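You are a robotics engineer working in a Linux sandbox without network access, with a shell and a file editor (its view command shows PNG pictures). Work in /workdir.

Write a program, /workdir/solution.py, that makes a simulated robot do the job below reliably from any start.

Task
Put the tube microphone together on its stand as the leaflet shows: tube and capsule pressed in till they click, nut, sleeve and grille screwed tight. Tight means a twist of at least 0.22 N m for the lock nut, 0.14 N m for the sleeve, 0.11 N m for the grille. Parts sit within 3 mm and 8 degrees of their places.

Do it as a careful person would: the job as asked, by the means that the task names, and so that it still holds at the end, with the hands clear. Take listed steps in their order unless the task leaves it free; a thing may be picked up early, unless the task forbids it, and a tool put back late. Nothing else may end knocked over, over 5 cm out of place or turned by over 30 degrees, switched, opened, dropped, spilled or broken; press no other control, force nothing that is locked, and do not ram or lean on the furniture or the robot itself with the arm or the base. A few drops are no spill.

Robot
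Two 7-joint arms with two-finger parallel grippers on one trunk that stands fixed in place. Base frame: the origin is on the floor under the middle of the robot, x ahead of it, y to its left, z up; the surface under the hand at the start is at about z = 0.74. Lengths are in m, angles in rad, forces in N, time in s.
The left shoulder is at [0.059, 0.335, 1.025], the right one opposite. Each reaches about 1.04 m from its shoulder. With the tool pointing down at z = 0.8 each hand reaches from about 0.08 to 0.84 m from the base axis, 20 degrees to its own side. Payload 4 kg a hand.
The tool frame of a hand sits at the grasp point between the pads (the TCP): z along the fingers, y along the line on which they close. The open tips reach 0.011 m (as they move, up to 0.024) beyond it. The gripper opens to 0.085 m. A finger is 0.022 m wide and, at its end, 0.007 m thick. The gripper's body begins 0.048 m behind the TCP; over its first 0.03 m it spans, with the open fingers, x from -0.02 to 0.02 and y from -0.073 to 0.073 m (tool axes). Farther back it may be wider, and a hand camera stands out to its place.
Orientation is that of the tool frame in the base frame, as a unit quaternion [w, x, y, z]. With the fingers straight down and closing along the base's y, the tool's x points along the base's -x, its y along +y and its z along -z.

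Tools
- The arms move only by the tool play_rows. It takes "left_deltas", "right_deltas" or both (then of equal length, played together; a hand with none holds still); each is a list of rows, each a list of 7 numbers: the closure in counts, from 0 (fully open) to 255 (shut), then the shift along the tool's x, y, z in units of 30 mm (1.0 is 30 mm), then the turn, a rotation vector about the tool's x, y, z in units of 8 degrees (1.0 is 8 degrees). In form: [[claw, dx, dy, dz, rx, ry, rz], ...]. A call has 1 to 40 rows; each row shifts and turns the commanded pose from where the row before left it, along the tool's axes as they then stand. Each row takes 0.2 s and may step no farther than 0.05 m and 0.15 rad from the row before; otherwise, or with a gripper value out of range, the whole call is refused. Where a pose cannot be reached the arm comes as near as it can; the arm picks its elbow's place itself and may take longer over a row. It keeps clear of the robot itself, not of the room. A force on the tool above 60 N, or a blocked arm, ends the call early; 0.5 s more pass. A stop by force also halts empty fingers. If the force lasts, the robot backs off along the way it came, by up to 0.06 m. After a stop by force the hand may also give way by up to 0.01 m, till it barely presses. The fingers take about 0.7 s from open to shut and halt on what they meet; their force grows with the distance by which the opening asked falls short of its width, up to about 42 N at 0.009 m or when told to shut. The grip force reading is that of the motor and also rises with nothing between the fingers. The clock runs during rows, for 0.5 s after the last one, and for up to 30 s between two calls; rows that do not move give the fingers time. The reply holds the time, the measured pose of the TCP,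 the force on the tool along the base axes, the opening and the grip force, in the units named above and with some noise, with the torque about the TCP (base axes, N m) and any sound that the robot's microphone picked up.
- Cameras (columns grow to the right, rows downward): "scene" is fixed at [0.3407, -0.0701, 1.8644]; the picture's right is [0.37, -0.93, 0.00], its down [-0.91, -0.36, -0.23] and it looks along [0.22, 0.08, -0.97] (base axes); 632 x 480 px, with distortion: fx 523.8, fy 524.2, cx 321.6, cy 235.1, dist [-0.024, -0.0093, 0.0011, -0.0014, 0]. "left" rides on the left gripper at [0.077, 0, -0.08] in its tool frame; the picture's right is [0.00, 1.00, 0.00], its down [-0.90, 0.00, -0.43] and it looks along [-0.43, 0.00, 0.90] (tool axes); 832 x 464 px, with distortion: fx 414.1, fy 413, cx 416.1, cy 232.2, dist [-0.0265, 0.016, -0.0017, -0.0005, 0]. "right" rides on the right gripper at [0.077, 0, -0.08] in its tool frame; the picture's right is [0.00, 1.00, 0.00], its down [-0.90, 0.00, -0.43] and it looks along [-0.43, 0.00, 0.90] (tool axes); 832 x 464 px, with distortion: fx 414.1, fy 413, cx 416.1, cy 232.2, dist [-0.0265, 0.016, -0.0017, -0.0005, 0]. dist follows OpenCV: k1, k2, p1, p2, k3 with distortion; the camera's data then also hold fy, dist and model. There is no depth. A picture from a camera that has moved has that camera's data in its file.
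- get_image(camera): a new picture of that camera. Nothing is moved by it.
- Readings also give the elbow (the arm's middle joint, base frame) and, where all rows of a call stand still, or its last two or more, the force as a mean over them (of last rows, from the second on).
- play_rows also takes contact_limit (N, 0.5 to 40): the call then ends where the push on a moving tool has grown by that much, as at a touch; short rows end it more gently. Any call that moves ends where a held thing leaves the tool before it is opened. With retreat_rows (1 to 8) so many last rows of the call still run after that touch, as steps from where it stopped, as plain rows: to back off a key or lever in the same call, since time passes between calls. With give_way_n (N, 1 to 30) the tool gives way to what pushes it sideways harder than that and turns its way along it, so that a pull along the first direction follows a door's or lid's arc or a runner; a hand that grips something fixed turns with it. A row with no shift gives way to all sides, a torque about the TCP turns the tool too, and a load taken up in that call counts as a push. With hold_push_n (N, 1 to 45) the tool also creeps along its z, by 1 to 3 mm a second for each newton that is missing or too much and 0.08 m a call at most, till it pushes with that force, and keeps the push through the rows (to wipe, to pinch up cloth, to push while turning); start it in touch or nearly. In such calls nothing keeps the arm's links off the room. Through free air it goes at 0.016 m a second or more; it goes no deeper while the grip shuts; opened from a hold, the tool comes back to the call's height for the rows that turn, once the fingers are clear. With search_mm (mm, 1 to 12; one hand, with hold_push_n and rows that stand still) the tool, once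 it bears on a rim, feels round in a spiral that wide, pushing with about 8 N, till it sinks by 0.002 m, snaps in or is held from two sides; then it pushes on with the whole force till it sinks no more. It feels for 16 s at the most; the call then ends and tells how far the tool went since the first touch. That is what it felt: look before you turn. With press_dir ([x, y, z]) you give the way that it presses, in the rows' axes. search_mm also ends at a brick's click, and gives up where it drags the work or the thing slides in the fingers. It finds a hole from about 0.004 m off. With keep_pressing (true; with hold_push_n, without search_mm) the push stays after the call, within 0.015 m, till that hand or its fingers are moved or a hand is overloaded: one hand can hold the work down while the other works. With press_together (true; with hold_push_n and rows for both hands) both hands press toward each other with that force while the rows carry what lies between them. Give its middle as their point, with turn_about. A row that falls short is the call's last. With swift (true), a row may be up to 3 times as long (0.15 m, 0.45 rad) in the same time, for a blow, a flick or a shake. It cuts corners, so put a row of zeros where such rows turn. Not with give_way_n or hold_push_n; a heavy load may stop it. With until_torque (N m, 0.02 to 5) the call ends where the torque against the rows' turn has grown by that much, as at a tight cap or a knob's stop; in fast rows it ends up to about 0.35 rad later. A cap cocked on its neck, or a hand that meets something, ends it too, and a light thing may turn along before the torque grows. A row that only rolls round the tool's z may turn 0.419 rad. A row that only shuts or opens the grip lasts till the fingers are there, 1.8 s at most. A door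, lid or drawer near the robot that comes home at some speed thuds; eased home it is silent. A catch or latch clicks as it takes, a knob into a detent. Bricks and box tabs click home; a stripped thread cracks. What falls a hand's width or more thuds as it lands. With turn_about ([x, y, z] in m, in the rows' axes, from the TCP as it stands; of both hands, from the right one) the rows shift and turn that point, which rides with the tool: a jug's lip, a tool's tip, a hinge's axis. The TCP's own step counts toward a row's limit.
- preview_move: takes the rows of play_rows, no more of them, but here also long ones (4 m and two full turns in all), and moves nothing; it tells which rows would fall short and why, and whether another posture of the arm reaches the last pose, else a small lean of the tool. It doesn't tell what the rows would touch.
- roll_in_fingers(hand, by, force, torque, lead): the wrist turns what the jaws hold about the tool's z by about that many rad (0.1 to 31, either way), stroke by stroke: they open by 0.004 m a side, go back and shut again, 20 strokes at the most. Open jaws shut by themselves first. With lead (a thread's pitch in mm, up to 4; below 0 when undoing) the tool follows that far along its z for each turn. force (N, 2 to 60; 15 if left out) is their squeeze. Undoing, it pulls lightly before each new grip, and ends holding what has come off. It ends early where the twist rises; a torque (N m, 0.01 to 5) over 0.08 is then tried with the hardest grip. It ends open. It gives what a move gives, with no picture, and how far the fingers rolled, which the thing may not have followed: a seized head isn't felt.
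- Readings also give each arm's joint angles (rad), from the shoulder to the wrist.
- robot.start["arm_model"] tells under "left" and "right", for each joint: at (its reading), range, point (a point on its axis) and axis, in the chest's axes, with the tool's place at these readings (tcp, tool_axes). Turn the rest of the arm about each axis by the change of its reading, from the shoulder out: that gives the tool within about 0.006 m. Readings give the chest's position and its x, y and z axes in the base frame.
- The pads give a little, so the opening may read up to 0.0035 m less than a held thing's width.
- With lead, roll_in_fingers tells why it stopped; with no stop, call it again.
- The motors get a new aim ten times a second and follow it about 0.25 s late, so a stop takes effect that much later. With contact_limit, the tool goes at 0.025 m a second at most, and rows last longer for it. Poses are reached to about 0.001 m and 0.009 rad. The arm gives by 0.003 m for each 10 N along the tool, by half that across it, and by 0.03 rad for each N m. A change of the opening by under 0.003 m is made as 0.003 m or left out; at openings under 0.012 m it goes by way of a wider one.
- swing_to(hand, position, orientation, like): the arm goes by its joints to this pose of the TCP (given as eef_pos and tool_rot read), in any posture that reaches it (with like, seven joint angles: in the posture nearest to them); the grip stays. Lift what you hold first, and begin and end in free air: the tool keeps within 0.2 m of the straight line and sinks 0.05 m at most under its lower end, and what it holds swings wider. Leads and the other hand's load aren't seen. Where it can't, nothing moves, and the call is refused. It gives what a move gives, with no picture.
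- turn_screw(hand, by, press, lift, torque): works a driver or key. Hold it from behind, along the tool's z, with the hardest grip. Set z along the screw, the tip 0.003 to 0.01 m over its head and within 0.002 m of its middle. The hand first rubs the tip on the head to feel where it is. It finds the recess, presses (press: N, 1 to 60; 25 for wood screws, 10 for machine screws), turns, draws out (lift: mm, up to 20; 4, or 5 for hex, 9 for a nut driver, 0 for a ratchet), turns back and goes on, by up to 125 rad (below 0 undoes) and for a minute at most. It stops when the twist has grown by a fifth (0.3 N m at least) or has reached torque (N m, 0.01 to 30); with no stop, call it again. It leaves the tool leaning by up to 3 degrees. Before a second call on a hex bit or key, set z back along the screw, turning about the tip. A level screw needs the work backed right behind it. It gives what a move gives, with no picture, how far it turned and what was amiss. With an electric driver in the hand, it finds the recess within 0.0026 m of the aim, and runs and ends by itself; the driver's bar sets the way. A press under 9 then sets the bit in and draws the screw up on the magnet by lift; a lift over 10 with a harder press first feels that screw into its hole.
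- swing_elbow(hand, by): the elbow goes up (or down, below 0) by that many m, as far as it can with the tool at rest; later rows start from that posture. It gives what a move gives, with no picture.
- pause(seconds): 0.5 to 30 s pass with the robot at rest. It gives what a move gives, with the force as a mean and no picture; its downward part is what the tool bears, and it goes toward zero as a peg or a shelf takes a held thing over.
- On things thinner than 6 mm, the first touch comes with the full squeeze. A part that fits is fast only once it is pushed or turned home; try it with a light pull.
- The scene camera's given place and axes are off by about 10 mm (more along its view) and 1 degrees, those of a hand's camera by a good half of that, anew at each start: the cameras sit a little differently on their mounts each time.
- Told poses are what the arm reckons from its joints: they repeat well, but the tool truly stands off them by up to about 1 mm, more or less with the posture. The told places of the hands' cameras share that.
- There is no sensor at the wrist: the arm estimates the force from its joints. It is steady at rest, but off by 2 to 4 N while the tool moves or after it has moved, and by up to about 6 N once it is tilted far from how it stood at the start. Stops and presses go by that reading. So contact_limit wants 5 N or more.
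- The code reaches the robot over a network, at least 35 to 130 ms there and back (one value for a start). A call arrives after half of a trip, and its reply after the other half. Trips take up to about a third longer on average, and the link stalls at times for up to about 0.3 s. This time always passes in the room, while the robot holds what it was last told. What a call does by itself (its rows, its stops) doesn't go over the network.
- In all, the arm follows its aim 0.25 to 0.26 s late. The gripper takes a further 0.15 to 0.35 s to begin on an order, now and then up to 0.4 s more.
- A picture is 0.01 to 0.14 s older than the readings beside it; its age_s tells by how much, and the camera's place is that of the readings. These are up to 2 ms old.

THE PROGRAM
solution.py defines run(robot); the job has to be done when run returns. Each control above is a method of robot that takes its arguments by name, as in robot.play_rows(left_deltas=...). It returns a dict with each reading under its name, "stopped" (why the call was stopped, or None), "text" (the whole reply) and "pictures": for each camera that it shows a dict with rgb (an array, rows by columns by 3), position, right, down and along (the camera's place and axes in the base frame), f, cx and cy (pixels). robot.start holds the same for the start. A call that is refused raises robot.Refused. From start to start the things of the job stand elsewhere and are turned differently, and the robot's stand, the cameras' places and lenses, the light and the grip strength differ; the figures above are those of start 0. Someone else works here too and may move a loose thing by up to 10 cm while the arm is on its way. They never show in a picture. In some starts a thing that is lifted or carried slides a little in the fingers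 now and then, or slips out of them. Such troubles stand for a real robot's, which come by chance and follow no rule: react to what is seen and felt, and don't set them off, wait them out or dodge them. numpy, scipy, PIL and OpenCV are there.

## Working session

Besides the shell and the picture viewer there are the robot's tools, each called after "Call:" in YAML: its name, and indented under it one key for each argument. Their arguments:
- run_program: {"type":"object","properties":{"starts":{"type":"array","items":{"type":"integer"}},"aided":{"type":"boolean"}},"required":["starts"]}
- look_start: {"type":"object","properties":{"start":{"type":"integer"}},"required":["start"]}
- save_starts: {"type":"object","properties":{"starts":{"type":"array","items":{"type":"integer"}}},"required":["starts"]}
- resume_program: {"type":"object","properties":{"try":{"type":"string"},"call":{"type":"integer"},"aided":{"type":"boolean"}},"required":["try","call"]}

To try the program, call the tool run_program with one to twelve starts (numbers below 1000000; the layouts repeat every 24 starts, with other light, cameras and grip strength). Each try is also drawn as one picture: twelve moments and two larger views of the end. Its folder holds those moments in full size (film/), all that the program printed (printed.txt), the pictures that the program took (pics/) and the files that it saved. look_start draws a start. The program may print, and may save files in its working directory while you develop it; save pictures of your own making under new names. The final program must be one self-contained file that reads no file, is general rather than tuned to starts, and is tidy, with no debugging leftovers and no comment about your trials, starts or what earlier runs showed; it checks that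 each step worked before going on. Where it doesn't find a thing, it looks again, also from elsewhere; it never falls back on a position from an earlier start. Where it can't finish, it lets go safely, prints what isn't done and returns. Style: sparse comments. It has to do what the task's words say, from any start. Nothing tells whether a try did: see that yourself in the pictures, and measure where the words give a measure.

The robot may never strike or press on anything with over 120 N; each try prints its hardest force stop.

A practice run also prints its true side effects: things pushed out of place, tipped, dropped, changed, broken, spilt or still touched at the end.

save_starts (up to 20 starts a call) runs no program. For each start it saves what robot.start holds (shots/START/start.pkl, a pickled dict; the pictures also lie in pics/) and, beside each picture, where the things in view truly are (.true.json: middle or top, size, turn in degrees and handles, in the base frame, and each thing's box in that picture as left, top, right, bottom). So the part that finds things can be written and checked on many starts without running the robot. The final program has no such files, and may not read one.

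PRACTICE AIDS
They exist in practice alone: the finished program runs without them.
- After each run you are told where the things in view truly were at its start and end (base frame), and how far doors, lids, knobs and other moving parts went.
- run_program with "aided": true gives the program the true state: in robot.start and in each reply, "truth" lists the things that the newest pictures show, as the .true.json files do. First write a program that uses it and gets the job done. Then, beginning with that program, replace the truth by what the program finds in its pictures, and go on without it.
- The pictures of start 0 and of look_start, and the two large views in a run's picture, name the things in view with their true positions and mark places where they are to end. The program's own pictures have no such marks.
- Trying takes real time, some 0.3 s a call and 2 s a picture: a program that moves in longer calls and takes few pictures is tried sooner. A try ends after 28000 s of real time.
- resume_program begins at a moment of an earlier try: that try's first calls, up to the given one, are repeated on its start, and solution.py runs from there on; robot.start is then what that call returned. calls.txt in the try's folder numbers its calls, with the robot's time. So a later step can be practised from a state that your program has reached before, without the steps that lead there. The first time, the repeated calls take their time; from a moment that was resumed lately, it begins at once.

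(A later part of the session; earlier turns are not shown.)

```bash
cd /workdir; cat src/60_job.py
```

```text
# ---------------------------------------------------------------- the job

class Thread:
    """Where a screwed part is gripped (mm), its turns, the push that keeps what is below from spinning, and its twist."""

    def __init__(self, low, bite, turns, push, twist):
        self.low, self.bite, self.turns, self.push, self.twist = low * MM, bite * MM, turns, push, twist


THREADS = {"nut": Thread(4, 8, 6, 5, 0.22), "sleeve": Thread(60, 10, 3, 18, 0.14), "grille": Thread(20, 10, 3, 17, 0.11)}
PLUGS = ("tube", "capsule")
WIDE = ("body", "sleeve", "grille")
SQUEEZE, HOME = 12 * MM, 2.5 * MM
FAST, SLOW = 0.4, 0.05  # rad a row
STEPS = {"ring": "rubber ring on the spigot", "mount": "shock mount on the post", "nut": "lock nut screwed tight",
         "body": "body in the cup", "tube": "tube pressed in", "sleeve": "sleeve screwed tight",
         "capsule": "capsule pressed in", "grille": "grille screwed tight", "filter": "pop filter in its socket"}


def orbit(local, angle):
    """The step that turns the tool about the z axis of the frame in which its pose is given."""
    change = inv(local) @ spin(Z, angle) @ local
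    return np.r_[change[:3, 3], turn_of(change[:3, :3])]


class Job(Scout):
    def __init__(self, robot):
        super().__init__(robot)
        self.done, self.last_place = [], np.array([0.6, 0, TABLE])
        self.dislike, self.wound = collections.Counter(), 0

    def assemble(self):
        self.explore()
        for name in PARTS:
            self.dislike.clear()
            for _ in range(9):
                try:
                    if self.work_on(name):
                        break
                except Trouble as trouble:
                    print(f"{name}: {trouble}; trying again")
                    self.recover()
            else:
                raise Trouble(f"the {name} could not be fitted")
            self.done.append(name)

    def work_on(self, name):
        """Takes the next step with a part; tells whether that finished it."""
        bench, holding = self.bench, [hand for hand in self.hands if hand.cargo]
        for lost in ("base", name):
            if lost in bench.missing:
                self.find(lost, bench.poses[lost][:3, 3] if lost in bench.poses else self.last_place)
        if name in bench.fitted:
            home = self.inspect(self.nearest_hand(bench.seat(name)[:3, 3]), name)
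        elif holding:
            home = self.place(holding[0])
        else:
            plan = self.approach(name)
            self.pick(name, plan)
            if not plan.place:
                self.put_down(plan.hand)
                return False
            home = self.place(plan.hand)
        if name in THREADS:
            self.screw(name)
        elif not home or name in PLUGS and not self.clicked():
            self.push_home(name)
        return True

    def recover(self):
        """Gets the hands free, with whatever they still hold put down."""
        for hand in self.hands:
            if hand.cargo and hand.holds(hand.grasp.width):
                hand.slide(raised(hand.pose, 0.03 + PARTS[hand.cargo].sinks * self.over_seat(hand)), contact_limit=15)
                with contextlib.suppress(Trouble):
                    self.put_down(hand)
                    continue
            if hand.cargo and not hand.holds(hand.grasp.width):
                self.lose(hand)
            if not hand.cargo and hand.side not in self.parked:
                hand.grip(max(hand.asked, hand.width + 0.012 * hand.holds(hand.width)))
                hand.slide(backed(hand.pose, 0.05), contact_limit=15)

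    def over_seat(self, hand):
        place = apply(inv(self.bench.seat(hand.cargo)) @ hand.pose, hand.held[:3, 3])
        return norm(place[:2]) < 0.012 and place[2] < PARTS[hand.cargo].sinks + 0.015

    def lose(self, hand):
        """The part has left the fingers: it may be on its seat, or anywhere."""
        if self.over_seat(hand):
            self.bench.fitted[hand.cargo] = inv(self.bench.poses["base"]) @ self.bench.seat(hand.cargo)
        else:
            self.bench.missing.add(hand.cargo)
        self.last_place = hand.pose[:3, 3]
        hand.let_go(hand.grasp.width + 0.008)

    # ------------------------------------------------------------ picking up

    def choose(self, name, earlier):
        dislike = self.dislike.copy()
        if earlier:
            dislike[earlier.hand.side, earlier.grasp.key] -= 0.5
        plan = plan_transfer(self.hands, self.bench, name, dislike)
        if plan.cost > 3.5:
            shift = plan_shift(self.hands, self.bench, name, dislike)
            plan = shift if shift.cost + 1.5 < plan.cost else plan
        if not np.isfinite(plan.cost):
            self.bench.missing.add(name)
            raise Trouble("no way to grip it")
        return plan

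    def confirm(self, name, view, reach, anywhere=False):
        if not self.spot(name, view, reach, anywhere):
            self.bench.missing.add(name)
            raise Trouble("it is not where it was")

    def middle_of(self, name):
        return apply(self.bench.poses[name], PARTS[name].middle)

    def orient_tube(self):
        """Looks at the tube from straight above, where its two ends can be told apart."""
        middle = self.middle_of("tube")
        for view in self.views_of(self.nearest_hand(middle), middle, 0.2, (0,), ("tube",)):
            self.confirm("tube", view, 8 * MM, anywhere=True)
            self.bench.poses["tube"] = tube_way_round(self.bench.poses["tube"], view)
        return middle

    def approach(self, name):
        """Plans how to take a part, and plans again from a close look until the plan stands."""
        plan, oriented_at = None, np.zeros(3)
        for looks in range(5):
            if name == "tube" and norm(self.middle_of(name) - oriented_at) > 0.015:
                plan, oriented_at = None, self.orient_tube()
                continue
            earlier, plan = plan, self.choose(name, plan)
            hand, stand_off = plan.hand, backed(plan.pick.tool, STAND_OFF)
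            hand.grip(plan.pick.opening)
            off, askew = apart(hand.pose, stand_off)
            if not earlier or off > 0.02 or askew > 0.2:
                self.go(hand, stand_off, plan.pick.posture)
            if earlier and (off < 0.05 and askew < 0.7 or looks > 2):
                return plan
            view = hand.picture()
            self.confirm(name, view, 8 * MM, anywhere=True)
            for other, pose in list(self.bench.poses.items()):
                if other not in (name, "base") and SHAPES[other].hull.at(pose).distance(self.middle_of(name)) < 0.07:
                    self.spot(other, view, 3 * MM)
        raise Trouble("it does not stay in one place")

    def pick(self, name, plan):
        hand, poses, width = plan.hand, self.bench.poses, plan.grasp.width
        grasp = Grasp(inv(level(poses[name])) @ plan.pick.tool, width, 0, plan.grasp.key)
        hand.move(backed(plan.pick.tool, STAND_OFF / 2))
        self.confirm(name, hand.picture(), 3 * MM)
        tool = level(poses[name]) @ grasp.tool
        self.dislike[hand.side, grasp.key] += 1.5
        if hand.slide(tool, step=0.01, contact_limit=8):
            raise Trouble("the hand touched something on its way")
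        hand.move(tool, within=0.8 * MM)
        hand.grip(width - (4 * MM if name == "ring" or grasp.key[0] == "ends" else SQUEEZE))
        if not hand.holds(width):
            hand.grip(plan.pick.opening)
            raise Trouble("the fingers did not shut on it")
        self.dislike[hand.side, grasp.key] -= 1.5
        hand.take(name, grasp, level(poses.pop(name)))
        if hand.slide(raised(hand.pose, 0.05), step=0.008, contact_limit=30):
            raise Trouble(f"it could not be lifted: {hand.reading['stopped']}")
        if not stands(hand.pose @ hand.held):
            self.glance(hand)

    def put_down(self, hand):
        name = hand.cargo
        move = rate_lays(hand, self.bench, name, hand.grasp, hand.pose[:3, 3])
        if not np.isfinite(move.cost):
            raise Trouble("no place to put it down")
        self.go(hand, raised(move.tool, 0.05), move.posture)
        self.glance(hand)
        rest = move.tool @ inv(hand.grasp.tool)
        drop = apply(hand.pose @ hand.held, PARTS[name].middle)[2] - apply(rest, PARTS[name].middle)[2]
        self.lower(hand, raised(hand.pose, 0.003 - drop))
        self.bench.poses[name] = rest
        hand.let_go(move.opening)
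        hand.move(backed(hand.pose, 0.05), within=5 * MM)

    # ------------------------------------------------------------ setting a part on its seat

    def place(self, hand):
        """Sets the held part on its seat and lets go; tells whether it is right down."""
        name, part = hand.cargo, PARTS[hand.cargo]
        for attempt in range(6 if name == "filter" else 3):
            move = cheapest(rate_places(hand, self.bench, name, hand.grasp, [self.bench.seat(name)],
                                        KEYED.get(name, ROUND), part.sinks + RISE))
            if not np.isfinite(move.cost):
                raise Trouble("the hand cannot bring it to its seat")
            tool = self.line_up(hand, move, attempt > 0)
            if tool is None:
                hand.move(raised(hand.pose, 0.04), within=5 * MM)
                self.find("base", self.bench.poses["base"][:3, 3])
            elif self.feel_in(hand, tool, attempt):
                break
            else:
                hand.move(raised(tool, part.sinks + RISE), within=5 * MM)
        else:
            self.dislike[hand.side, hand.grasp.key] += 1
            raise Trouble("it does not go onto its seat")
        if name in PLUGS and not self.clicked() or name == "filter":
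            self.press(hand, tool, 25 if name in PLUGS else 20)
        if not hand.holds(hand.grasp.width):
            raise Trouble("it has left the fingers")
        self.bench.fitted[name] = inv(self.bench.poses["base"]) @ self.bench.seat(name)
        hand.let_go(move.opening)
        hand.move(backed(hand.pose, 0.05), within=5 * MM)
        self.wound = 0
        return self.inspect(hand, name, hand.picture(), part.proud if name in THREADS else HOME)

    def line_up(self, hand, move, doubt):
        """Brings the held part just over its seat; gives the tool's pose with it seated, or None if the base is gone."""
        name, part, views = hand.cargo, PARTS[hand.cargo], []
        hover, obstacles = raised(move.tool, part.sinks + RISE), self.obstacles(hand)
        asides = np.array([hover @ frame((0, side * y, -back)) for y, back in ((0.09, 0.08), (0.06, 0.04)) for side in (1, -1)])
        cost, postures = hand.rate(np.stack([asides, (asides + hover) / 2, np.broadcast_to(hover, asides.shape)], 1), obstacles)
        cost += np.where(hand.gap(np.nan_to_num(postures), obstacles) > 0.02, (0, 0, 1, 1), np.inf)
        if np.isfinite(cost.min()):
            self.go(hand, asides[cost.argmin()], postures[cost.argmin()])
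            views.append(self.glance(hand))
            if not self.sight_base(views, name):
                return None
        hover = raised(self.seating(hand, move.tool), part.sinks + RISE)
        self.go(hand, hover, move.posture)
        for height in (part.sinks + 0.012, part.sinks + 0.003):
            views.append(self.glance(hand, doubt))
            if not self.sight_base(views, name):
                return None
            tool = self.seating(hand, move.tool)
            hand.move(raised(tool, height), step=0.012, within=0.8 * MM)
        return tool

    def seating(self, hand, near):
        """The tool pose, near a given one, at which the held part is on its seat."""
        seat = self.bench.seat(hand.cargo)
        angle = heading((inv(seat) @ near @ hand.held)[:3, 0])
        angle = min(KEYED.get(hand.cargo, [angle]), key=lambda option: abs(wrapped(option - angle)))
        return seat @ spin(Z, angle) @ inv(hand.held)

    def lower(self, hand, tool, limit=6):
        """Down until the held part bears on something; gives how far above the pose the tool then is."""
        hand.slide(raised(tool, -0.006), step=0.0015, contact_limit=limit)
        return hand.pose[2, 3] - tool[2, 3]

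    def feel_in(self, hand, tool, attempt):
        """Lowers the held part and feels for its seat; tells whether it went in."""
        name, part = hand.cargo, PARTS[hand.cargo]
        hand.sounds = hand.other.sounds = ""

        def proud():
            return hand.pose[2, 3] - tool[2, 3] > part.proud and hand.holds(hand.grasp.width)

        self.lower(hand, tool)
        if proud():
            self.glance(hand)
            tool = raised(tool, self.seating(hand, tool)[2, 3] - tool[2, 3])
        if proud():
            self.lower(hand, tool, 9)
        if proud() and name not in WIDE:
            hand.play([np.zeros(6)] * 3, hold_push_n=9, press_dir=(-hand.pose[2, :3]).tolist(), search_mm=4)
        for way in ROUND[2 * (attempt % 2)::4] if name in WIDE and attempt else ():
            if proud():
                aside = shifted(tool, np.array([np.cos(way), np.sin(way), 0]) * (2.5 if attempt < 3 else 4.5) * MM)
                height = hand.pose[2, 3] - tool[2, 3] + 0.004
                hand.move(raised(hand.pose, 0.004))
                hand.move(raised(aside, height), within=0.8 * MM)
                self.lower(hand, aside)
        return not proud()

    def inspect(self, hand, name, view=None, home=HOME):
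        """Makes sure by sight that a part is on its seat, and tells whether it is right down; looks again if in doubt."""
        bench = self.bench
        if view and self.accept(name, self.sight_seated(name, [view], False), home):
            return True
        views = self.views_of(hand, apply(bench.seat(name), PARTS[name].middle), 0.2, (45, 45), (name,))
        if not views or not self.sight_base(views[:1], name):
            bench.missing.add("base")
            raise Trouble("the base is not where it was")
        sightings = [self.sight_seated(name, views, askew) for askew in (False, True)]
        for proud in (home, PARTS[name].proud):
            if any(self.accept(name, sighting, proud) for sighting in sightings):
                return proud == home
        del bench.fitted[name]
        self.last_place, sighting = bench.seat(name)[:3, 3], best_of(sightings)
        if sighting.credible:
            bench.poses[name] = sighting.pose
        else:
            bench.missing.add(name)
        raise Trouble("it is not on its seat")

    def accept(self, name, sighting, proud):
        """If a sighting shows a part on its seat, notes how it sits there."""
        seat = self.bench.seat(name)
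        off = inv(seat) @ sighting.pose
        if not sighting.credible or norm(off[:2, 3]) > 3 * MM or off[2, 3] > proud or off[2, 2] < np.cos(5 * DEG):
            return False
        play = frame(off[:3, 3] * ((1, 1, 0) if name in ("mount", "body") else (0, 0, name in (*THREADS, "filter"))))
        self.bench.fitted[name] = inv(self.bench.poses["base"]) @ seat @ play @ spin(Z, heading(off[:3, 0]) * (name == "mount"))
        return True

    # ------------------------------------------------------------ pressing and screwing

    def clicked(self):
        return any(sound in self.hands[0].sounds for sound in ("snap", "click"))

    def press(self, hand, tool, force, step=0.001):
        """Straight down to a pose's height, and beyond it by as much as the arm gives under the force."""
        hand.slide(raised(hand.pose, min(tool[2, 3] - hand.pose[2, 3], 0) - force / 1400), step=step, contact_limit=force)

    def push_home(self, name):
        """Pushes on a seated part with the shut fingers; if that doesn't bring it down, it is to be taken off again."""
        bench, plan = self.bench, plan_push(self.hands, self.bench, name)
        if not np.isfinite(plan.cost):
            raise Trouble("no hand can push on it")
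        hand, local = plan.hand, inv(bench.seat(name)) @ plan.pick.tool
        proud = bench.pose(name)[2, 3] - bench.seat(name)[2, 3]
        self.go(hand, raised(plan.pick.tool, 0.05), plan.pick.posture)
        self.sight_base([hand.picture()], name)
        hand.grip(0)
        tool = bench.seat(name) @ local
        hand.move(raised(tool, proud + 0.008), within=0.8 * MM)
        self.lower(hand, tool)
        for force, step in ((30, 0.001), (40, 0.001), (40, 0.0025)) if name in PLUGS else ((25, 0.001),):
            if name not in PLUGS or not self.clicked():
                self.press(hand, tool, force, step)
        hand.move(raised(tool, 0.05), within=5 * MM)
        hand.grip(0.05)
        if not self.inspect(hand, name, hand.picture()):
            bench.poses[name] = bench.pose(name)
            del bench.fitted[name]
            raise Trouble("it does not go right down")
        if name in PLUGS and not self.clicked():
            print(f"the {name} is pressed fully home, but no click was heard")

    def screw(self, name):
        """Runs a part down its thread and tightens it."""
        thread = THREADS[name]
        plan = plan_strokes(self.hands, self.bench, name, thread.low, thread.bite)
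        if not np.isfinite(plan.cost):
            raise Trouble("no hand can turn it")
        hand = plan.hand
        self.go(hand, backed(plan.pick.tool, 0.05), plan.pick.posture)
        hand.grip(plan.pick.opening)
        if not self.sight_base([hand.picture()], None):
            self.bench.missing.add("base")
            raise Trouble("the base is not where it was")
        start = self.bench.seat(name) @ plan.grasp.tool
        if hand.slide(start, step=0.01, contact_limit=8):
            raise Trouble("the hand touched something on its way")
        while (left := thread.turns * 2 * np.pi - 0.6 - self.wound) > 0.3:
            self.wound += max(self.stroke(plan, start, left, FAST, thread.push, 0.6)[0], 0.3)
        tight = self.tighten(plan, start, thread)
        hand.move(backed(start, 0.05), within=5 * MM)
        if not self.inspect(hand, name, hand.picture()):
            self.wound = 0
            raise Trouble("it has not gone down its thread")
        if not tight:
            raise Trouble("it does not get tight")

    def tighten(self, plan, start, thread):
        """Turns slowly until more than the twist asked for has stopped the hand twice running, then a little more."""
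        stalled = False
        for attempt in range(15):
            push, before = thread.push + 2.5 * (attempt // 5), stalled
            stalled = self.stroke(plan, start, 0.5 if before else 1.35, SLOW, push, max(thread.twist + 0.04, 0.17))[1]
            if stalled and before:
                self.stroke(plan, start, 0.3, SLOW, push, 0.7)
                return True
        return False

    def stroke(self, plan, start, most, speed, push, twist):
        """Grips, turns while pushing down, lets go and turns back. Gives the angle, and whether the twist ended it."""
        hand, local, width = plan.hand, plan.grasp.tool, plan.grasp.width
        fastest, still = 0.14 if plan.grasp.key else FAST, [np.zeros(6)]
        speed = min(speed, fastest)
        angle = min(most, plan.place, 31 / (1 / speed + 1 / fastest))

        def arc(by, step):
            rows = int(abs(by) / step) + 1
            return [orbit(local, by / rows)] * rows

        hand.move(start, within=0.8 * MM)
        forth, back = still * 6 + arc(-angle, speed), still + arc(angle, fastest)
        stopped = hand.play(forth + back, [width - SQUEEZE] * len(forth) + [plan.pick.opening] * len(back),
                            hold_push_n=push, press_dir=(-start[2, :3]).tolist(), until_torque=twist)["stopped"]
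        if not stopped:
            return angle, False
        gripping = hand.holds(width)
        turned = (0.5 - heading((local @ inv(start) @ hand.pose @ inv(local))[:3, 0])) % (2 * np.pi) - 0.5
        hand.grip(plan.pick.opening)
        if turned > 0.2:
            hand.play(arc(turned, fastest))
        return turned if gripping else angle, gripping and "torque" in stopped

    def finish(self):
        """Leaves the hands empty and clear."""
        self.recover()
        for hand in self.hands:
            if hand.cargo:
                hand.slide(raised(hand.pose, TABLE - hand.pose[2, 3]), step=0.01, contact_limit=6)
                hand.let_go(hand.grasp.width + 0.012)
                hand.slide(backed(hand.pose, 0.05), contact_limit=10)
            with contextlib.suppress(Trouble):
                self.park(hand)


def run(robot):
    job = Job(robot)
    try:
        job.assemble()
    except (Trouble, ArithmeticError, LookupError, ValueError) as trouble:
        print(f"Stopped: {trouble}")
    with contextlib.suppress(Trouble):
        job.finish()
    left = [step for name, step in STEPS.items() if name not in job.done]
    print("Not done: " + "; ".join(left) if left else "The microphone is assembled.")
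```

```bash
cd /workdir; sed -n 290,400p src/40_arm.py; sed -n 1,50p src/50_plan.py
```

```text
        try:
            reply = self.call("swing_to", hand=self.side, position=place.tolist(), like=postures[-1].tolist(),
                              orientation=np.roll(Rotation.from_matrix(pose[:3, :3]).as_quat(), 1).tolist())
        except Trouble:
            if half < 4:
                return self.move(pose)
            self.swing(tools[:half + 1], postures[:half + 1])
            return self.swing(tools[half:], postures[half:])
        self.aim, self.doubt = frame(place, pose[:3, :3]), 0
        if reply["stopped"]:
            self.lose_aim()
            raise Trouble(f"the {self.side} arm was stopped: {reply['stopped']}")

    def travel(self, pose, posture, solids):
        """Goes by the joints, in legs that each keep the tool near a straight line."""
        corners = [self.posture] + self.route(posture, solids)
        for a, b in zip(corners, corners[1:]):
            q = between(a, b, 0.05)
            tools = self.chain.forward(q)[0]
            if b is corners[-1]:
                tools[-1] = pose
            at = 0
            while at < len(q) - 1:
                to = next(j for j in range(len(q) - 1, at, -1) if self.near_line(tools[at:j + 1, :3, 3]))
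                self.swing(tools[at:to + 1], q[at:to + 1])
                at = to

    @staticmethod
    def near_line(points):
        stray = norm(points - np.linspace(points[0], points[-1], len(points))).max()
        return stray < 0.15 and points[:, 2].min() > points[[0, -1], 2].min() - 0.03

    def lose_aim(self):
        self.aim, self.doubt = self.told(), 0.5

    def play(self, steps, widths=None, **options):
        """Plays steps (shift and turn, in the tool's axes) and keeps track of the pose that is commanded."""
        widths = np.clip(widths or [self.asked] * len(steps), 0, OPEN)
        rows = np.c_[np.round(255 * (1 - widths / OPEN)), np.array(steps) / np.repeat([0.03, 8 * DEG], 3)]
        reply = self.call("play_rows", **{f"{self.side}_deltas": (rows.round(6) + 0).tolist()}, **options)
        self.asked = widths[-1]
        for step in steps:
            self.aim = self.aim @ nudge(step)
        astray = apart(self.aim, self.told())[0] > 3 * MM
        if reply["stopped"] or "hold_push_n" in options or astray and self.doubt > 0.4:
            self.lose_aim()
        elif np.any(steps) and not astray:
            self.aim = part_way(self.aim, self.told(), self.doubt)
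            self.doubt /= 1 + self.doubt
        return reply

    def steps_to(self, goal, step):
        here = shifted(self.aim, np.mean(self.offsets, 0))
        way, twist = goal[:3, 3] - here[:3, 3], turn_of(here[:3, :3].T @ goal[:3, :3])
        count = int(np.clip(np.ceil(max(norm(way) / step, norm(twist) / 0.1)), 1, 38))
        return [np.r_[way @ here[:3, :3] @ turn(twist * k / count), twist] / count for k in range(count)]

    def slide(self, goal, step=0.02, **options):
        """Straight to a pose; tells why it was stopped, if it was."""
        return self.play(self.steps_to(goal, step), **options)["stopped"]

    def move(self, goal, step=0.02, within=3 * MM):
        """Straight to a pose through free air."""
        off, askew = apart(self.pose, goal)
        if off < min(within, MM) and askew < 0.015:
            return
        stopped, aim = self.slide(goal, step, contact_limit=10), goal
        for _ in range(4):
            if stopped or apart(self.pose, goal)[0] < within:
                break
            aim = shifted(aim, 0.4 * np.clip(goal[:3, 3] - self.pose[:3, 3], -2 * MM, 2 * MM))
            stopped = self.slide(aim, contact_limit=10)
        off, askew = apart(self.pose, goal)
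        if stopped or off > max(within, 3 * MM) or askew > 0.05:
            raise Trouble(f"the {self.side} hand did not get to its place: {stopped or 'out of reach'}")

    def grip(self, width):
        if abs(np.clip(width, 0, OPEN) - self.asked) > 0.3 * MM or width > self.width + 3 * MM:
            if self.play([np.zeros(6)], [width])["stopped"]:  # a bounce on the pads ends the call early
                self.play([np.zeros(6)], [width])

    def picture(self):
        picture = self.robot.get_image(camera=self.side)["pictures"][self.side]
        self.note_offset(picture)
        return View(picture, self.mount, self.solids() + self.other.solids() + self.other.camera_solid(), self.table)


# ---------------------------------------------------------------- the bench and what the hands can do on it

class Part:
    """How a part is gripped and where it belongs on the base (mm).

    lows: how high over its foot the pads may begin; bite: how far the tips pass its axis;
    sinks: how far it goes into or over the part below; proud: how high it may still stand once it is in.
    """

    def __init__(self, radius, length, lows, bite, x, seat, sinks, proud):
        self.radius, self.length, self.lows, self.bite = radius * MM, length * MM, np.array(lows) * MM, bite * MM
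        self.seat, self.sinks, self.proud = frame((x * MM, 0, seat * MM)), sinks * MM, proud * MM
        self.middle, self.squat = Z * self.length / 2, length <= 2 * radius
        self.lying = frame(Z * self.radius) @ spin(Y, -90 * DEG) @ frame(-self.middle)
        self.flipped = frame(Z * self.length) @ spin(X, np.pi)

    def tool(self, lean, low, bite):
        """The tool's pose in the part's frame; at no lean it points down the part's axis."""
        height = low + bite * abs(np.cos(lean)) + 11 * MM * abs(np.sin(lean))
        return frame(Z * height) @ spin(Y, lean) @ frame(axes=DOWN) @ frame(Z * (bite - fingertip(2 * self.radius)))


PARTS = {
    "ring": Part(14, 10, [2], 8, 0, 26, 8, 4),
    "mount": Part(26.5, 25, [12.5], 8, 0, 36, 20, 3.5),
    "nut": Part(14, 18, [3], 9, POST, 48, 8, 10),
    "body": Part(23, 46, [24], 10, 0, 40, 21, 4),
    "tube": Part(10.5, 57, [22, 14, 28], 9, 0, 79.5, 7, 4),
    "sleeve": Part(23, 86, [38, 50, 22], 16, 0, 78, 57, 5.8),
    "capsule": Part(12, 29, [9.5], 9, 0, 158, 6, 3.7),
    "grille": Part(23, 58, [8, 17], 16, 0, 156, 31, 5.8),
    "filter": Part(6, 212, [80, 66], 12, SOCKET, 17, 22, 19),
}
KEYED = {"mount": (0,), "filter": (0, np.pi)}
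BEARERS = {"body": "mount", "tube": "body", "sleeve": "body", "capsule": "sleeve", "grille": "sleeve"}
STAND_OFF, RISE, FILTER_FOOT = 0.08, 0.04, 4 * MM


class Bench:
    """Where the things are: loose ones in the room's frame, fitted ones on the base."""

    def __init__(self):
        self.poses, self.fitted, self.missing = {}, {}, set(SHAPES)

    def shape(self, name):
        if name != "base":
            return SHAPES[name]
        rig = Shape().join(SHAPES["base"], np.eye(4))
```

```bash
cd /workdir; cat dev/wrap.py dev/full.py dev/build.py dev/sum.sh dev/t18.py dev/t19.py dev/common.py dev/ovs.py dev/lg.py; ls runs | tail -8; ls runs/025_start36 | head -40
```

```text
# ================= dev harness
import pickle, base64, time as _time, os
np.set_printoptions(suppress=True, linewidth=200, precision=4)
class Spy:
    def __init__(self, robot, n=0):
        self._r = robot; self.start = robot.start; self.Refused = robot.Refused; self.n = n; self.f = open('log.txt', 'w'); self.loud = False
    def __getattr__(self, name):
        def call(**k):
            short = {a: (f'{len(b)} rows claw {b[-1][0]:.0f} sum {np.sum(b,0)[1:].round(2)}' if a.endswith('deltas') else np.round(b, 3).tolist() if isinstance(b, list) else b) for a, b in k.items() if a != 'like'}
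            try: r = getattr(self._r, name)(**k)
            except self.Refused as e:
                self.f.write(f'REFUSED {name} {short} {e}\n'); self.f.flush(); raise
            self.n += 1
            h = k.get('hand') or ('left' if 'left_deltas' in k else 'right' if 'right_deltas' in k else None)
            line = f'#{self.n} {name} ' + ' '.join(f'{b}' if a.endswith('deltas') or a in ('hand', 'camera') else f'{a}={b}' for a, b in short.items() if name != 'swing_to' or a == 'hand')
            if 'time' in r: line += f' t={r["time"]}'
            if h: line += f' pos={r[h+"_eef_pos"]} F={r[h+"_wrist_force"]} T={r[h+"_wrist_torque"]} w={r[h+"_gripper_width"]} g={r[h+"_gripper_force"]}'
            extra = [l for l in r['text'].split('\n') if l and not l.startswith(('left_', 'right_', 'time:', 'chest')) and 'joints allow' not in l] if name != 'get_image' else []
            other = {a: b for a, b in r.items() if not a.startswith(('left_', 'right_', 'chest')) and a not in ('time', 'text', 'pictures', 'taken', 'truth', 'stopped') and 'joints allow' not in a and b}
            line += f' | {extra} {list(other)}' if extra or other else ''
            self.f.write(line + '\n'); self.f.flush()
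            if self.loud: print(line)
            return r
        return call
def say(*a):
    print(*a); SPY.f.write('  ' + ' '.join(map(str, a)) + '\n'); SPY.f.flush()
def show(p): return f'{(p[:3,3]/MM).round(1)} z={p[:3,2].round(3)} hx={heading(p[:3,0])/DEG:.1f}'
def overlay(tag, views, items, others=Solids(), size=480):
    ims = []
    for v in views:
        im = (255*(np.clip(v.rgb, 0, 255)/255.)**0.6).astype(np.uint8)
        U = [v.outline(s, p, others)[1] for s, p in items]; allu = np.vstack(U)
        if len(allu) == 0: allu = np.array([[0, 0], v.size])
        c = (allu.min(0)+allu.max(0))/2; r = (allu.max(0)-allu.min(0)).max()/2*1.1+12; zoom = size/2/r; o = c-r
        im = cv2.warpAffine(im, np.array([[zoom, 0, -o[0]*zoom], [0, zoom, -o[1]*zoom]]), (size, size), flags=cv2.INTER_CUBIC)
        for u in U:
            for a in u: cv2.circle(im, tuple(int(t) for t in np.round((a-o)*zoom*16)), 10, (0, 255, 0), -1, cv2.LINE_AA, 4)
        cv2.putText(im, f'{SPY.n} {tag}', (4, 16), 0, 0.55, (255, 255, 0), 1, cv2.LINE_AA)
        ims.append(im)
    overlay.k += 1
    cv2.imwrite(f'ov_{SPY.n:03d}_{overlay.k:03d}_{tag}.jpg', ims[-1][..., ::-1])
overlay.k = 0
def note(*a): SPY.f.write('  ' + ' '.join(map(str, a)) + '\n'); SPY.f.flush()
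def patch(cls, name):
    def deco(f):
        old = getattr(cls, name); setattr(cls, name, lambda self, *a, **k: f(old, self, *a, **k))
    return deco
def sg(s): return f'sup {s.support:.2f} col {s.colour:.2f}' + ('' if s.credible else ' NO')
LAST = []
_best_of = best_of
def best_of(s): b = _best_of(s); LAST[:] = [b, list(s)]; return b
_refine = refine
SUP = []
def refine(*a, **k): r = _refine(*a, **k); SUP.append(r[1]); del SUP[:-5]; return r
_calibrate = calibrate
def calibrate(views, base):
    r = _calibrate(views, base); note('calibrate', (r[0][:3, 3] / MM).round(1), (turn_of(r[0][:3, :3]) / DEG).round(2), show(r[1]), np.round(r[2:], 2)); return r
@patch(Job, 'hunt')
def _(old, self, name, views, upset):
    s = old(self, name, views, upset); note('hunt', name, s.pose is not None and show(s.pose), sg(s)); return s
@patch(Job, 'spot')
def _(old, self, name, view, *a, **k):
    p = self.bench.poses[name]; ok = old(self, name, view, *a, **k); s = LAST[0]
    if name == 'filter' and self.in_holder(): note('spot filter in holder', ok, round(SUP[-1], 2)); overlay('spot_filter', [view], [(SHAPES[name], self.bench.poses[name])], self.bench.screens(name)); return ok
    note('spot', name, show(s.pose), 'moved', ((s.pose[:3, 3] - p[:3, 3]) / MM).round(1), round(apart(s.pose, p)[1] / DEG, 1), sg(s), [round(float(x.support), 2) for x in LAST[1]])
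    overlay('spot_' + name, [view], [(self.bench.shape(name), s.pose)], self.bench.screens(name)); return ok
@patch(Job, 'fit_held')
def _(old, self, hand, view, doubt):
    h = old(self, hand, view, doubt); d = inv(hand.held) @ h
    note('held', hand.cargo, 'slid', ((h[:3, 3] - hand.held[:3, 3]) / MM).round(1), 'turned', (turn_of(h[:3, :3] @ hand.held[:3, :3].T) / DEG).round(1), 'sup', np.round(SUP[-2:], 2))
    overlay('held_' + hand.cargo, [view], [(SHAPES[hand.cargo], view.tool @ h)], self.bench.screens()); return h
@patch(Job, 'sight_base')
def _(old, self, views, name):
    B = self.bench; p = B.poses['base']; b = BEARERS.get(name); ok = old(self, views, name); q = B.poses['base']
    note('base', 'moved', ((q[:3, 3] - p[:3, 3]) / MM).round(1), round(wrapped(heading(q[:3, 0]) - heading(p[:3, 0])) / DEG, 2), 'sup', np.round(SUP[-3 if b and ok else -2:], 2), (B.fitted[b][:3, 3] / MM).round(1) if b else '', '' if ok else 'GONE')
    overlay('base', views[-1:], [(B.shape('base'), q)], B.screens('base')); return ok
@patch(Job, 'sight_seated')
def _(old, self, name, views, askew):
    s = old(self, name, views, askew); note('seated', name, show(inv(self.bench.seat(name)) @ s.pose), sg(s), len(views), askew)
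    overlay('seated_' + name, views[-1:], [(SHAPES[name], s.pose)], self.bench.screens(name)); return s
@patch(Job, 'choose')
def _(old, self, name, e):
    t = _time.time(); p = old(self, name, e); note('plan', name, round(p.cost, 1), p.hand.side, p.grasp.key, 'direct' if p.place else 'SHIFT', f'open {p.pick.opening / MM:.0f} {_time.time() - t:.0f}s'); return p
@patch(Job, 'lower')
def _(old, self, hand, tool, *a):
    r = old(self, hand, tool, *a); note('lowered', hand.cargo, round(r / MM, 1)); return r
@patch(Job, 'stroke')
def _(old, self, plan, *a):
    r = old(self, plan, *a); note('stroke', plan.grasp.key, np.round(a[1:], 2), '->', round(r[0], 2), round(r[1], 2)); return r
@patch(Job, 'recover')
def _(old, self):
    e = sys.exc_info()[1]; note('RECOVER', e)
    if e is not None:
        k = len(self.done); TROUBLES[k] += 1
        if TROUBLES[k] > MAXT or _time.time() - T0 > 3300: raise Abort()
    return old(self)
class Abort(BaseException): pass
TROUBLES = collections.Counter(); MAXT = 3
@patch(Job, 'assemble')
def _(old, self):
    try: return old(self)
    except Exception:
        import traceback; say(traceback.format_exc()[-1500:]); raise
@patch(Job, 'work_on')
def _(old, self, name):
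    checkpoint(self, name); note('==', name, f'real {_time.time() - T0:.0f}s'); return old(self, name)
@patch(Job, 'place')
def _(old, self, hand): return old(self, hand)
import sys; T0 = _time.time()
def checkpoint(job, tag, **more):
    job.hands[0].call('pause', seconds=0.5)
    keep = lambda d: {k: v for k, v in d.items() if k not in ('robot', 'other', 'reading', 'hands', 'bench', 'chain', 'grasp', 'unexplored', 'explore', 'work_on')}
    pickle.dump(dict(job=keep(vars(job)), bench=vars(job.bench), hands=[keep(vars(h)) for h in job.hands], chains=[vars(h.chain) for h in job.hands], n=SPY.n, more=more), open(f'state_{SPY.n:03d}_{tag}.pkl', 'wb'))
def restore(robot):
    global SPY
    s = pickle.loads(base64.b64decode(STATE)); SPY = Spy(robot, s['n'])
    job = Job.__new__(Job); vars(job).update(s['job']); job.bench = Bench(); job.unexplored = Solids(); vars(job.bench).update(s['bench']); job.hands = []
    for d, c in zip(s['hands'], s['chains']):
        h = Hand.__new__(Hand); vars(h).update(d); h.robot = SPY; h.reading = robot.start; h.grasp = None; 'aim' in d or h.lose_aim(); h.chain = Chain.__new__(Chain); vars(h.chain).update(c); job.hands.append(h)
    job.hands[0].other, job.hands[1].other = job.hands[::-1]
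    job.more = s['more']; vars(job).setdefault('wound', 0)
    return job
def begin(robot):
    global SPY
    if STATE: return restore(robot)
    SPY = Spy(robot); return Job(SPY)
def truth(job, *names, cam='scene'):
    r = SPY.get_image(camera=cam)
    say('TRUTH', *[f"{t['name']} {t['centre']} yaw {t['yaw']} tilt {t['tilt']} ft {t.get('foot_top_z')};" for t in (r.get('truth') or {} if isinstance(r.get('truth'), list) else (r.get('truth') or {}).get('things', [])) if any(n in t['name'] for n in names)])
def inbase(job, hand): return show(inv(job.bench.poses['base']) @ hand.pose @ hand.held)
_twr = tube_way_round
def tube_way_round(p, v):
    q = _twr(p, v); note('tube way', 'kept' if q is p else 'FLIPPED'); return q
_run, _Job = run, Job
def run(robot):
    global Job
    job = begin(robot)
    if STATE:
        job.explore = lambda: None; work = job.work_on; done = list(job.done); job.done = []
        job.work_on = lambda name: name in done or work(name)
    Job = lambda robot: job
    try: _run(SPY)
    except Abort: say('ABORTED')
    print(f'calls {SPY.n} real {_time.time() - T0:.0f}s')
import sys,glob,base64
src=''.join(open(f).read() for f in sorted(glob.glob('/workdir/src/*.py')))
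if len(sys.argv)>1:
    st=[a for a in sys.argv[1:] if a.endswith('.pkl')]
    src+=f'\nSTATE={base64.b64encode(open(st[0],"rb").read()) if st else None!r}\n'+open('/workdir/dev/wrap.py').read()
    for a in sys.argv[1:]:
        if a.endswith('.py'): src+='\n'+open(a).read()
compile(src,'solution.py','exec')
open('/workdir/solution.py','w').write(src)
#!/bin/bash
for d in /workdir/runs/$1*; do echo "#### $d"; grep -E "^  (==|RECOVER|stroke|seated|lowered|plan|tube way|hunt base|ABORT|Trace)" $d/log.txt | python3 -c "
import sys,re
out=[];st=[]
for l in sys.stdin:
    l=l.strip()
    if l.startswith('stroke'):
        m=re.match(r'stroke (\S+) \[\s*(\S+)\s+(\S+)\s+(\S+)\s+(\S+)\s*\] -> (\S+) (\S+)',l)
        st.append((m[1],('f' if float(m[3])>0.1 else 's'+m[4].rstrip('.')+':')+m[6]+('!' if m[7] in('1','True') else '')));continue
    if st: print('   strokes lean',st[0][0],' '.join(s[1] for s in st)); st=[]
    l=re.sub(r'z=\[[^]]*\] ','',l); l=re.sub(r' +',' ',l)
    print(('' if l.startswith('==') else '   ')+l[:170])
"; done
from common import *
def fingers(v,w):
    half,tip=w/2,fingertip(w)
    hand=Solids.one(frame((0,0,-0.063)),(0.02,half/2+0.052,0.015))
    for side in (1,-1):
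        hand += Solids.one(frame((0, side * (half + 0.0035), tip - 0.0188)), (0.011, 0.0035, 0.0188))
        hand += Solids.one(frame((0, side * (half + 0.008), tip - 0.027)), (0.008, 0.007, 0.014))
        hand += Solids.one(frame((0, side * (half + 0.018), tip - 0.052)), (0.016, 0.019, 0.014))
    return hand.at(v.tool)
def load(r,tag):
    s=pickle.load(open(sorted(glob.glob(f'{rundir(r)}/state_*{tag}*.pkl'))[0],'rb')); b=Bench(); vars(b).update(s['bench']); return b,{h['side']:h for h in s['hands']}
def hview(r,n,H,w=None):
    side=[l.split()[2] for l in open(rundir(r)+'/log.txt') if l.startswith(f'#{n} ')][0]
    v=runview(r,n,H[side]['mount']); v.table=H[side]['table']
    if w is not None: v.blockers=fingers(v,w)
    return v
def save(ims,c,name='a'):
    ims=ims+[ims[0]*0]*(-len(ims)%c); cv2.imwrite(f'/workdir/pics/{name}.png',np.vstack([np.hstack(ims[k:k+c]) for k in range(0,len(ims),c)])[...,::-1])
if __name__=='__main__':
    b,H=load('025_start36','mount'); ims=[]
    for n in (65,67,69,72):
        v=hview('025_start36',n,H,0.054)
        im=(255*(np.clip(v.raw,0,255)/255.)**0.5).astype(np.uint8)[130:464,170:620]
        ims.append(cv2.resize(im,None,fx=2,fy=2,interpolation=cv2.INTER_CUBIC))
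    save(ims,2)
from t18 import *
from scipy.optimize import minimize
b,H=load('025_start36','mount')
V=[]
for n,p in ((58,P(0.7113,0.2944,0.740,10.2)),(60,P(0.7117,0.2939,0.7405,10.2))):
    v=hview('025_start36',n,H,0.077); V.append((v,p))
b0=b
def cords(x):
    ro,zo,ri,zi,ph,w=x; s=Shape(); s.solids=SHAPES['mount'].solids
    for k in range(6):
        for side in (1,-1):
            a=np.array([ro,0,zo])@turn(Z*(ph+60*k)*DEG).T; c=np.array([ri,0,zi])@turn(Z*(ph+60*k+30*side)*DEG).T
            n=unit(np.cross(c-a,Z))*w
            s.line(a+n,c+n).line(a-n,c-n)
    return s
def score(x,sig):
    s=cords(x); t=0
    for v,p in V:
        a,c=edge_scores(v,s,p,np.zeros((1,3)),Solids(),sig,2000); t+=a[0]/(c+10)
    return -t
best=min(((score([ro,zo,27,zi,ph,1.1],2),[ro,zo,27,zi,ph,1.1]) for ph in range(0,60,3) for ro in (42,) for zo in (5.5,) for zi in (6,10,14,18)),key=lambda r:r[0]); print(best)
x=best[1]
for sig in (2,1,0):
    r=minimize(score,x,args=(sig,),method='Powell',options=dict(xtol=0.02,ftol=1e-3)); x=r.x; print(r.fun,x.round(2))
save([draw(v,[(cords(x),p)],size=800) for v,p in V],2)
import glob,pickle,sys,os,time,json
for _f in sorted(glob.glob('/workdir/src/*.py')): exec(compile(open(_f).read(),_f,'exec'))
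sys.path.insert(0,'/workdir/dev')
from mont import mont
np.set_printoptions(suppress=True,linewidth=200,precision=4)
def oldviews(d,h):
    x=np.load(d+'/he.npy'); out=[]
    for f in sorted(glob.glob(f'{d}/snap*{h}.pkl')):
        l,r=pickle.load(open(f,'rb')); v=View(r['pictures'][h],nudge(x)); v.reading=l; v.raw=r['pictures'][h]['rgb']; out.append(v)
    return out
def draw(v,items,crop=None,zoom=3,size=None,others=Solids()):
    im=(255*(np.clip(v.rgb,0,255)/255.)**0.6).astype(np.uint8)
    U=[v.outline(s,p,others)[1] for s,p in items]
    allu=np.vstack(U+[np.zeros((0,2))])
    if crop is None: 
        if len(allu)==0: allu=np.array([[0,0],v.size])
        c=(allu.min(0)+allu.max(0))/2; r=(allu.max(0)-allu.min(0)).max()/2*1.1+8; crop=(c[0]-r,c[1]-r,2*r,2*r)
    if size: zoom=size/crop[2]
    A=np.array([[zoom,0,-crop[0]*zoom],[0,zoom,-crop[1]*zoom]],float)
    im=cv2.warpAffine(im,A,(int(round(crop[2]*zoom)),int(round(crop[3]*zoom))),flags=cv2.INTER_CUBIC)
    for k,u in enumerate(U):
        for a in u: cv2.circle(im,tuple(int(t) for t in np.round((a-crop[:2])*zoom*16)),12,[(0,255,0),(255,0,255),(0,255,255),(255,255,0)][k%4],-1,cv2.LINE_AA,4)
    return im
def P(x,y,z,yaw=0): return frame((x,y,z),turn(Z*yaw*DEG))
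def lying(name,x,y,yaw,r,mid): return P(x,y,TABLE+r*MM,yaw)@spin(Y,90*DEG)@frame((0,0,-mid*MM))
from PIL import Image
def rundir(r): return glob.glob(f'/workdir/runs/{r}*')[0]
def runview(r,n,mount=np.eye(4),cam=None):
    f=glob.glob(f'{rundir(r)}/pics/{n:03d}_{cam or "*"}.png')[0]; d=json.load(open(f[:-3]+'json')); d['rgb']=np.array(Image.open(f).convert('RGB'))
    v=View(d,mount); v.tool=v.told@inv(CAMERA); v.raw=d['rgb']; return v
def state(r,tag): return pickle.load(open(glob.glob(f'{rundir(r)}/state_*{tag}.pkl')[-1],'rb'))
def show(p): return f'{(p[:3,3]/MM).round(2)} z={p[:3,2].round(3)} hx={heading(p[:3,0])/DEG:.1f}'
def runview(r,n,mount=np.eye(4),cam=None):
    d=rundir(r); calls=[int(l.split()[0][1:]) for l in open(d+'/log.txt') if l.startswith('#') and 'get_image' in l]
    F=sorted(f for f in glob.glob(d+'/pics/*.png') if not os.path.basename(f).startswith('000_')); F.sort(key=lambda f:int(os.path.basename(f).split('_')[0]))
    f=F[len(F)-len(calls)+calls.index(n)]; d=json.load(open(f[:-3]+'json')); d['rgb']=np.array(Image.open(f).convert('RGB'))
    v=View(d,mount); v.tool=v.told@inv(CAMERA); v.raw=d['rgb']; return v
import sys,glob,re,cv2,numpy as np
# ovs.py RUN regex [first call] [count] [cols] [size]
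d=glob.glob(f'/workdir/runs/{sys.argv[1]}')[0]; a=sys.argv
lo=int(a[3]) if len(a)>3 else 0; n=int(a[4]) if len(a)>4 else 8; c=int(a[5]) if len(a)>5 else 4; sz=int(a[6]) if len(a)>6 else 320
F=[f for f in sorted(glob.glob(d+'/ov_*.jpg')) if re.search(a[2],f.split('/')[-1]) and int(f.split('/')[-1].split('_')[1])>=lo][:n]
I=[cv2.resize(cv2.imread(f),(sz,sz),interpolation=cv2.INTER_AREA) for f in F]; I+=[I[0]*0]*(-len(I)%c)
cv2.imwrite('/workdir/pics/a.png',np.vstack([np.hstack(I[i:i+c]) for i in range(0,len(I),c)]))
import sys,re,glob
# lg.py RUN [from-regex] [n] [all]
d=glob.glob(f'/workdir/runs/{sys.argv[1]}')[0]; L=open(d+'/log.txt').read().split('\n')
pat=sys.argv[2] if len(sys.argv)>2 else '.'; n=int(sys.argv[3]) if len(sys.argv)>3 else 60; full=len(sys.argv)>4
i=next(k for k,l in enumerate(L) if re.search(pat,l)); out=[]; last=''
for l in L[i:]:
    if l.startswith('#'):
        last=l.split()[0]; ev=re.findall(r"heard: \w+|stopped[^;']*",l)
        if 'get_image' in l or (not full and not ev): continue
        l=re.sub(r" press_dir=\[.*?\]| T=\[.*?\]| \| .*|play_rows |contact_|_n| sum| t=[\d.]+","",l) if full!=2 else l
        l=re.sub(r'\s+',' ',l).replace('-0. ','0 ').replace('0. ','0 ').replace(', ',',')
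        l+=' '+' '.join(re.sub(r'stopped( in row)? ?(\d*) ?\(\w+ hand\): the',r'STOP\2',e)[:32] for e in ev)
    else: l=re.sub(r'\s+',' ',l).replace('[ ','[').replace('z=[0. 0. 1.] ','').replace('-0. ','0 ').replace('0. ','0 '); l=(last+l if 'RECOVER' in l or '==' in l else l)
    out.append(l[:170])
    if len(out)>=n: break
print('\n'.join(out))
021_start18
022_start0
022_start18
023_start0
024_start0
025_start30
025_start31
025_start36
calls.txt
film
film.png
log.txt
ov_037_001_spot_ring.jpg
ov_037_002_spot_holder.jpg
ov_039_003_spot_ring.jpg
ov_045_004_held_ring.jpg
ov_045_005_base.jpg
ov_047_006_held_ring.jpg
ov_047_007_base.jpg
ov_049_008_held_ring.jpg
ov_049_009_base.jpg
ov_054_010_seated_ring.jpg
ov_058_011_spot_mount.jpg
ov_060_012_spot_mount.jpg
ov_065_013_held_mount.jpg
ov_065_014_base.jpg
ov_067_015_held_mount.jpg
ov_067_016_base.jpg
ov_069_017_held_mount.jpg
ov_069_018_base.jpg
ov_072_019_held_mount.jpg
ov_078_020_held_mount.jpg
ov_078_021_base.jpg
ov_080_022_held_mount.jpg
ov_080_023_base.jpg
ov_083_024_held_mount.jpg
ov_083_025_base.jpg
ov_086_026_held_mount.jpg
ov_092_027_seated_mount.jpg
ov_096_028_base.jpg
ov_096_029_seated_mount.jpg
ov_096_030_seated_mount.jpg
ov_102_031_spot_mount.jpg
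ov_104_032_spot_mount.jpg
ov_109_033_held_mount.jpg
ov_109_034_base.jpg
ov_111_035_held_mount.jpg
ov_111_036_base.jpg
```

```bash
cd /workdir/dev; python3 t18.py; cd ..; python3 dev/lg.py 025_start36 "== mount" 70
```

```text
 == mount real 152s
 plan mount 0.4 left (0, 0) direct open 77 0s
 hunt mount [711.2 294.3 740.1] z=[0 0 1.] hx=10.2 sup 0.39 col 0.95
 spot mount [711.3 294.4 740 ] z=[0 0 1.] hx=10.2 moved [0.9 0.8 0.3] 0.5 sup 0.39 col 0.95 [0.39]
 plan mount -0.3 left (0, 0) direct open 77 0s
 spot mount [711.7 293.9 740.5] z=[0 0 1.] hx=10.2 moved [0.4 -0.5 0.5] 0.0 sup 0.31 col 0.94 [0.31]
 held mount slid [0.5 -0.1 -0.5] turned [0 -0.1 0.1] sup [0.31 0.29]
 base moved [0.2 0.6 -0.5] 0.04 sup [0.46 0.51] 
 held mount slid [-1. 0.1 0.5] turned [0 0.1 -0.2] sup [0.18 0.1 ]
 base moved [-0.5 -0.2 0.4] 0.11 sup [0.28 0.22] 
 held mount slid [0 -0.1 0 ] turned [0 0 -0.1] sup [0.16 0.09]
 base moved [0 -0.3 0.1] -0.13 sup [0.32 0.5 ] 
#71 20 rows claw 132 [0 0 0.97 0 0 0 ] limit=6 pos=[0.6815,0.1123,0.8249] F=[-0.2,0.7,1.2] w=0.0536 g=40.6 STOP9 force on the tool changed  stopped in row 9 (left hand)
 lowered mount 15.1
 held mount slid [1. 0.1 0 ] turned [0 0 1.1] sup [0.09 0.09]
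#73 15 rows claw 132 [0 0.02 0.7 -0.01 0.01 -0.01] limit=9 pos=[0.6801,0.1123,0.8159] F=[-1.7,0.8,0.9] w=0.0536 g=41.3 STOP11 force on the tool changed stopped in row 11 
 lowered mount 6.0
 held mount slid [-0.8 -0.1 5.2] turned [0 0 -1.6] sup [0.07 0.09]
 base moved [0.4 0.6 -0.5] -0.12 sup [0.48 0.53] 
 held mount slid [-4.7 0.3 -5.9] turned [0 0 1.] sup [0.07 0.11]
 base moved [-0.1 -0.5 0.2] 0.04 sup [0.33 0.34] 
 held mount slid [0.1 -0.1 -0.1] turned [0 0 -0.] sup [0.1 0.11]
 base moved [0 -0.1 0 ] -0.05 sup [0.37 0.52] 
#85 20 rows claw 132 [0 0 0.97 0 0 0 ] limit=6 pos=[0.6791,0.1085,0.8147] F=[-1.6,-0.3,2.4] w=0.0536 g=40.8 STOP17 force on the tool changed stopped in row 17 (left hand)
 lowered mount 5.9
 held mount slid [0 -0.1 0.1] turned [0 0 0.1] sup [0.08 0.07]
#87 8 rows claw 132 [-0.01 0.02 0.39 -0.03 0 -0.01] limit=9 pos=[0.679,0.1089,0.8147] F=[-0.4,-0.6,2.1] w=0.0536 g=40.5 STOP6 force on the tool changed  stopped in row 6 
 lowered mount 5.8
 seated mount [-0.4 -0.2 -2.6] z=[0.001 -0.002 1. ] hx=0.3 sup 0.07 col 0.89 NO 1 False
 base moved [-0.3 0.1 -0.3] 0.01 sup [0.22 0.25] 
 seated mount [-0.2 0 2.3] z=[-0.001 0.004 1. ] hx=0.8 sup 0.07 col 0.86 NO 2 False
 seated mount [-2.5 -3.2 0.2] z=[0.004 0.008 1. ] hx=-0.5 sup 0.14 col 0.90 2 True
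#96 RECOVER it is not on its seat
#99 == mount real 241s
 plan mount 0.5 left (0, 0) direct open 77 0s
 hunt mount False sup 0.00 col 0.00 NO
 spot mount [678.3 111.8 776.6] z=[0 0.002 1. ] hx=-4.0 moved [0.1 0.8 0.6] 1.7 sup 0.25 col 0.93 [0.25]
 plan mount -0.2 left (0, 0) direct open 77 0s
 spot mount [678.7 111.8 776.6] z=[-0.003 -0.001 1. ] hx=-7.6 moved [0.4 0 0 ] 3.5 sup 0.16 col 0.90 [0.16]
 held mount slid [-0.1 -0.1 -0.2] turned [0 0 0.] sup [0.22 0.2 ]
 base moved [0.5 0.6 0.5] 0.17 sup [0.45 0.49] 
 held mount slid [-0.1 0 0.1] turned [0 0 -0.1] sup [0.17 0.15]
 base moved [0.2 -0.3 -0.5] 0.05 sup [0.29 0.2 ] 
 held mount slid [-0.1 0.1 0.1] turned [0 0 -0.] sup [0.15 0.12]
 base moved [0 -0.3 -0.2] 0.02 sup [0.27 0.28] 
#119 20 rows claw 132 [ 0 0 0.98 0 0 0 ] limit=6 pos=[0.6818,0.112,0.813] F=[0.1,-1.3,1.0] w=0.054 g=40.7 STOP17 force on the tool changed stopped in row 17 (left hand)
 lowered mount 4.0
 held mount slid [0.5 0 0.2] turned [0 0.1 0.5] sup [0.04 0.05]
#121 7 rows claw 132 [ 0.03 -0.02 0.33 0.07 0 0 ] limit=9 pos=[0.6823,0.1122,0.8131] F=[-1.0,-0.2,0.0] w=0.054 g=41.1 STOP6 force on the tool changed  stopped in row 6 (l
 lowered mount 3.9
 seated mount [0.3 0.2 -3. ] z=[0.001 0.001 1. ] hx=-0.7 sup 0.06 col 0.92 NO 1 False
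 base moved [-0.6 0.1 0.5] 0.08 sup [0.17 0.2 ] 
 seated mount [0 -0.2 -3.8] z=[-0.004 -0.001 1. ] hx=-0.7 sup 0.06 col 0.87 NO 2 False
 seated mount [5.9 4.6 0.5] z=[0.001 0.001 1. ] hx=0.1 sup 0.13 col 0.88 2 True
#130 RECOVER it is not on its seat
#133 == mount real 305s
 plan mount 0.6 left (0, 0) direct open 77 0s
 hunt mount [654.5 339.7 740 ] z=[0 0 1.] hx=-96.3 sup 0.00 col 0.07 NO
 spot mount [687.5 119.5 774.9] z=[-0.006 -0.004 1. ] hx=-13.3 moved [0.2 1.4 -1.7] 8.5 sup 0.11 col 0.94 [0.11]
 plan mount -0.2 left (0, 0) direct open 77 0s
 spot mount [687.7 117.6 777. ] z=[0 0 1.] hx=-12.4 moved [0.2 -2. 2.1] 1.0 sup 0.11 col 0.91 [0.11]
 held mount slid [0.3 -0.2 0.2] turned [0 0 0.4] sup [0.33 0.32]
 base moved [0.1 0.7 -0.3] -0.38 sup [0.47 0.51] 
 held mount slid [-0.1 -0.1 0.1] turned [0 0 0.] sup [0.19 0.19]
 base moved [-0.1 -0.6 0.1] 0.07 sup [0.33 0.36] 
 held mount slid [-0.1 0 0.1] turned [0 0 0.2] sup [0.18 0.18]
 base moved [0.1 -0.2 0 ] -0.09 sup [0.35 0.45] 
#149 20 rows claw 132 [ 0 0 0.97 0 0 0 ] limit=6 pos=[0.6823,0.1132,0.8213] F=[-0.7,0.0,2.1] w=0.0525 g=40.8 STOP13 force on the tool changed stopped in row 13 (left hand
 lowered mount 11.7
 held mount slid [0 -0.1 0 ] turned [0 0 -0.5] sup [0.15 0.14]
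```

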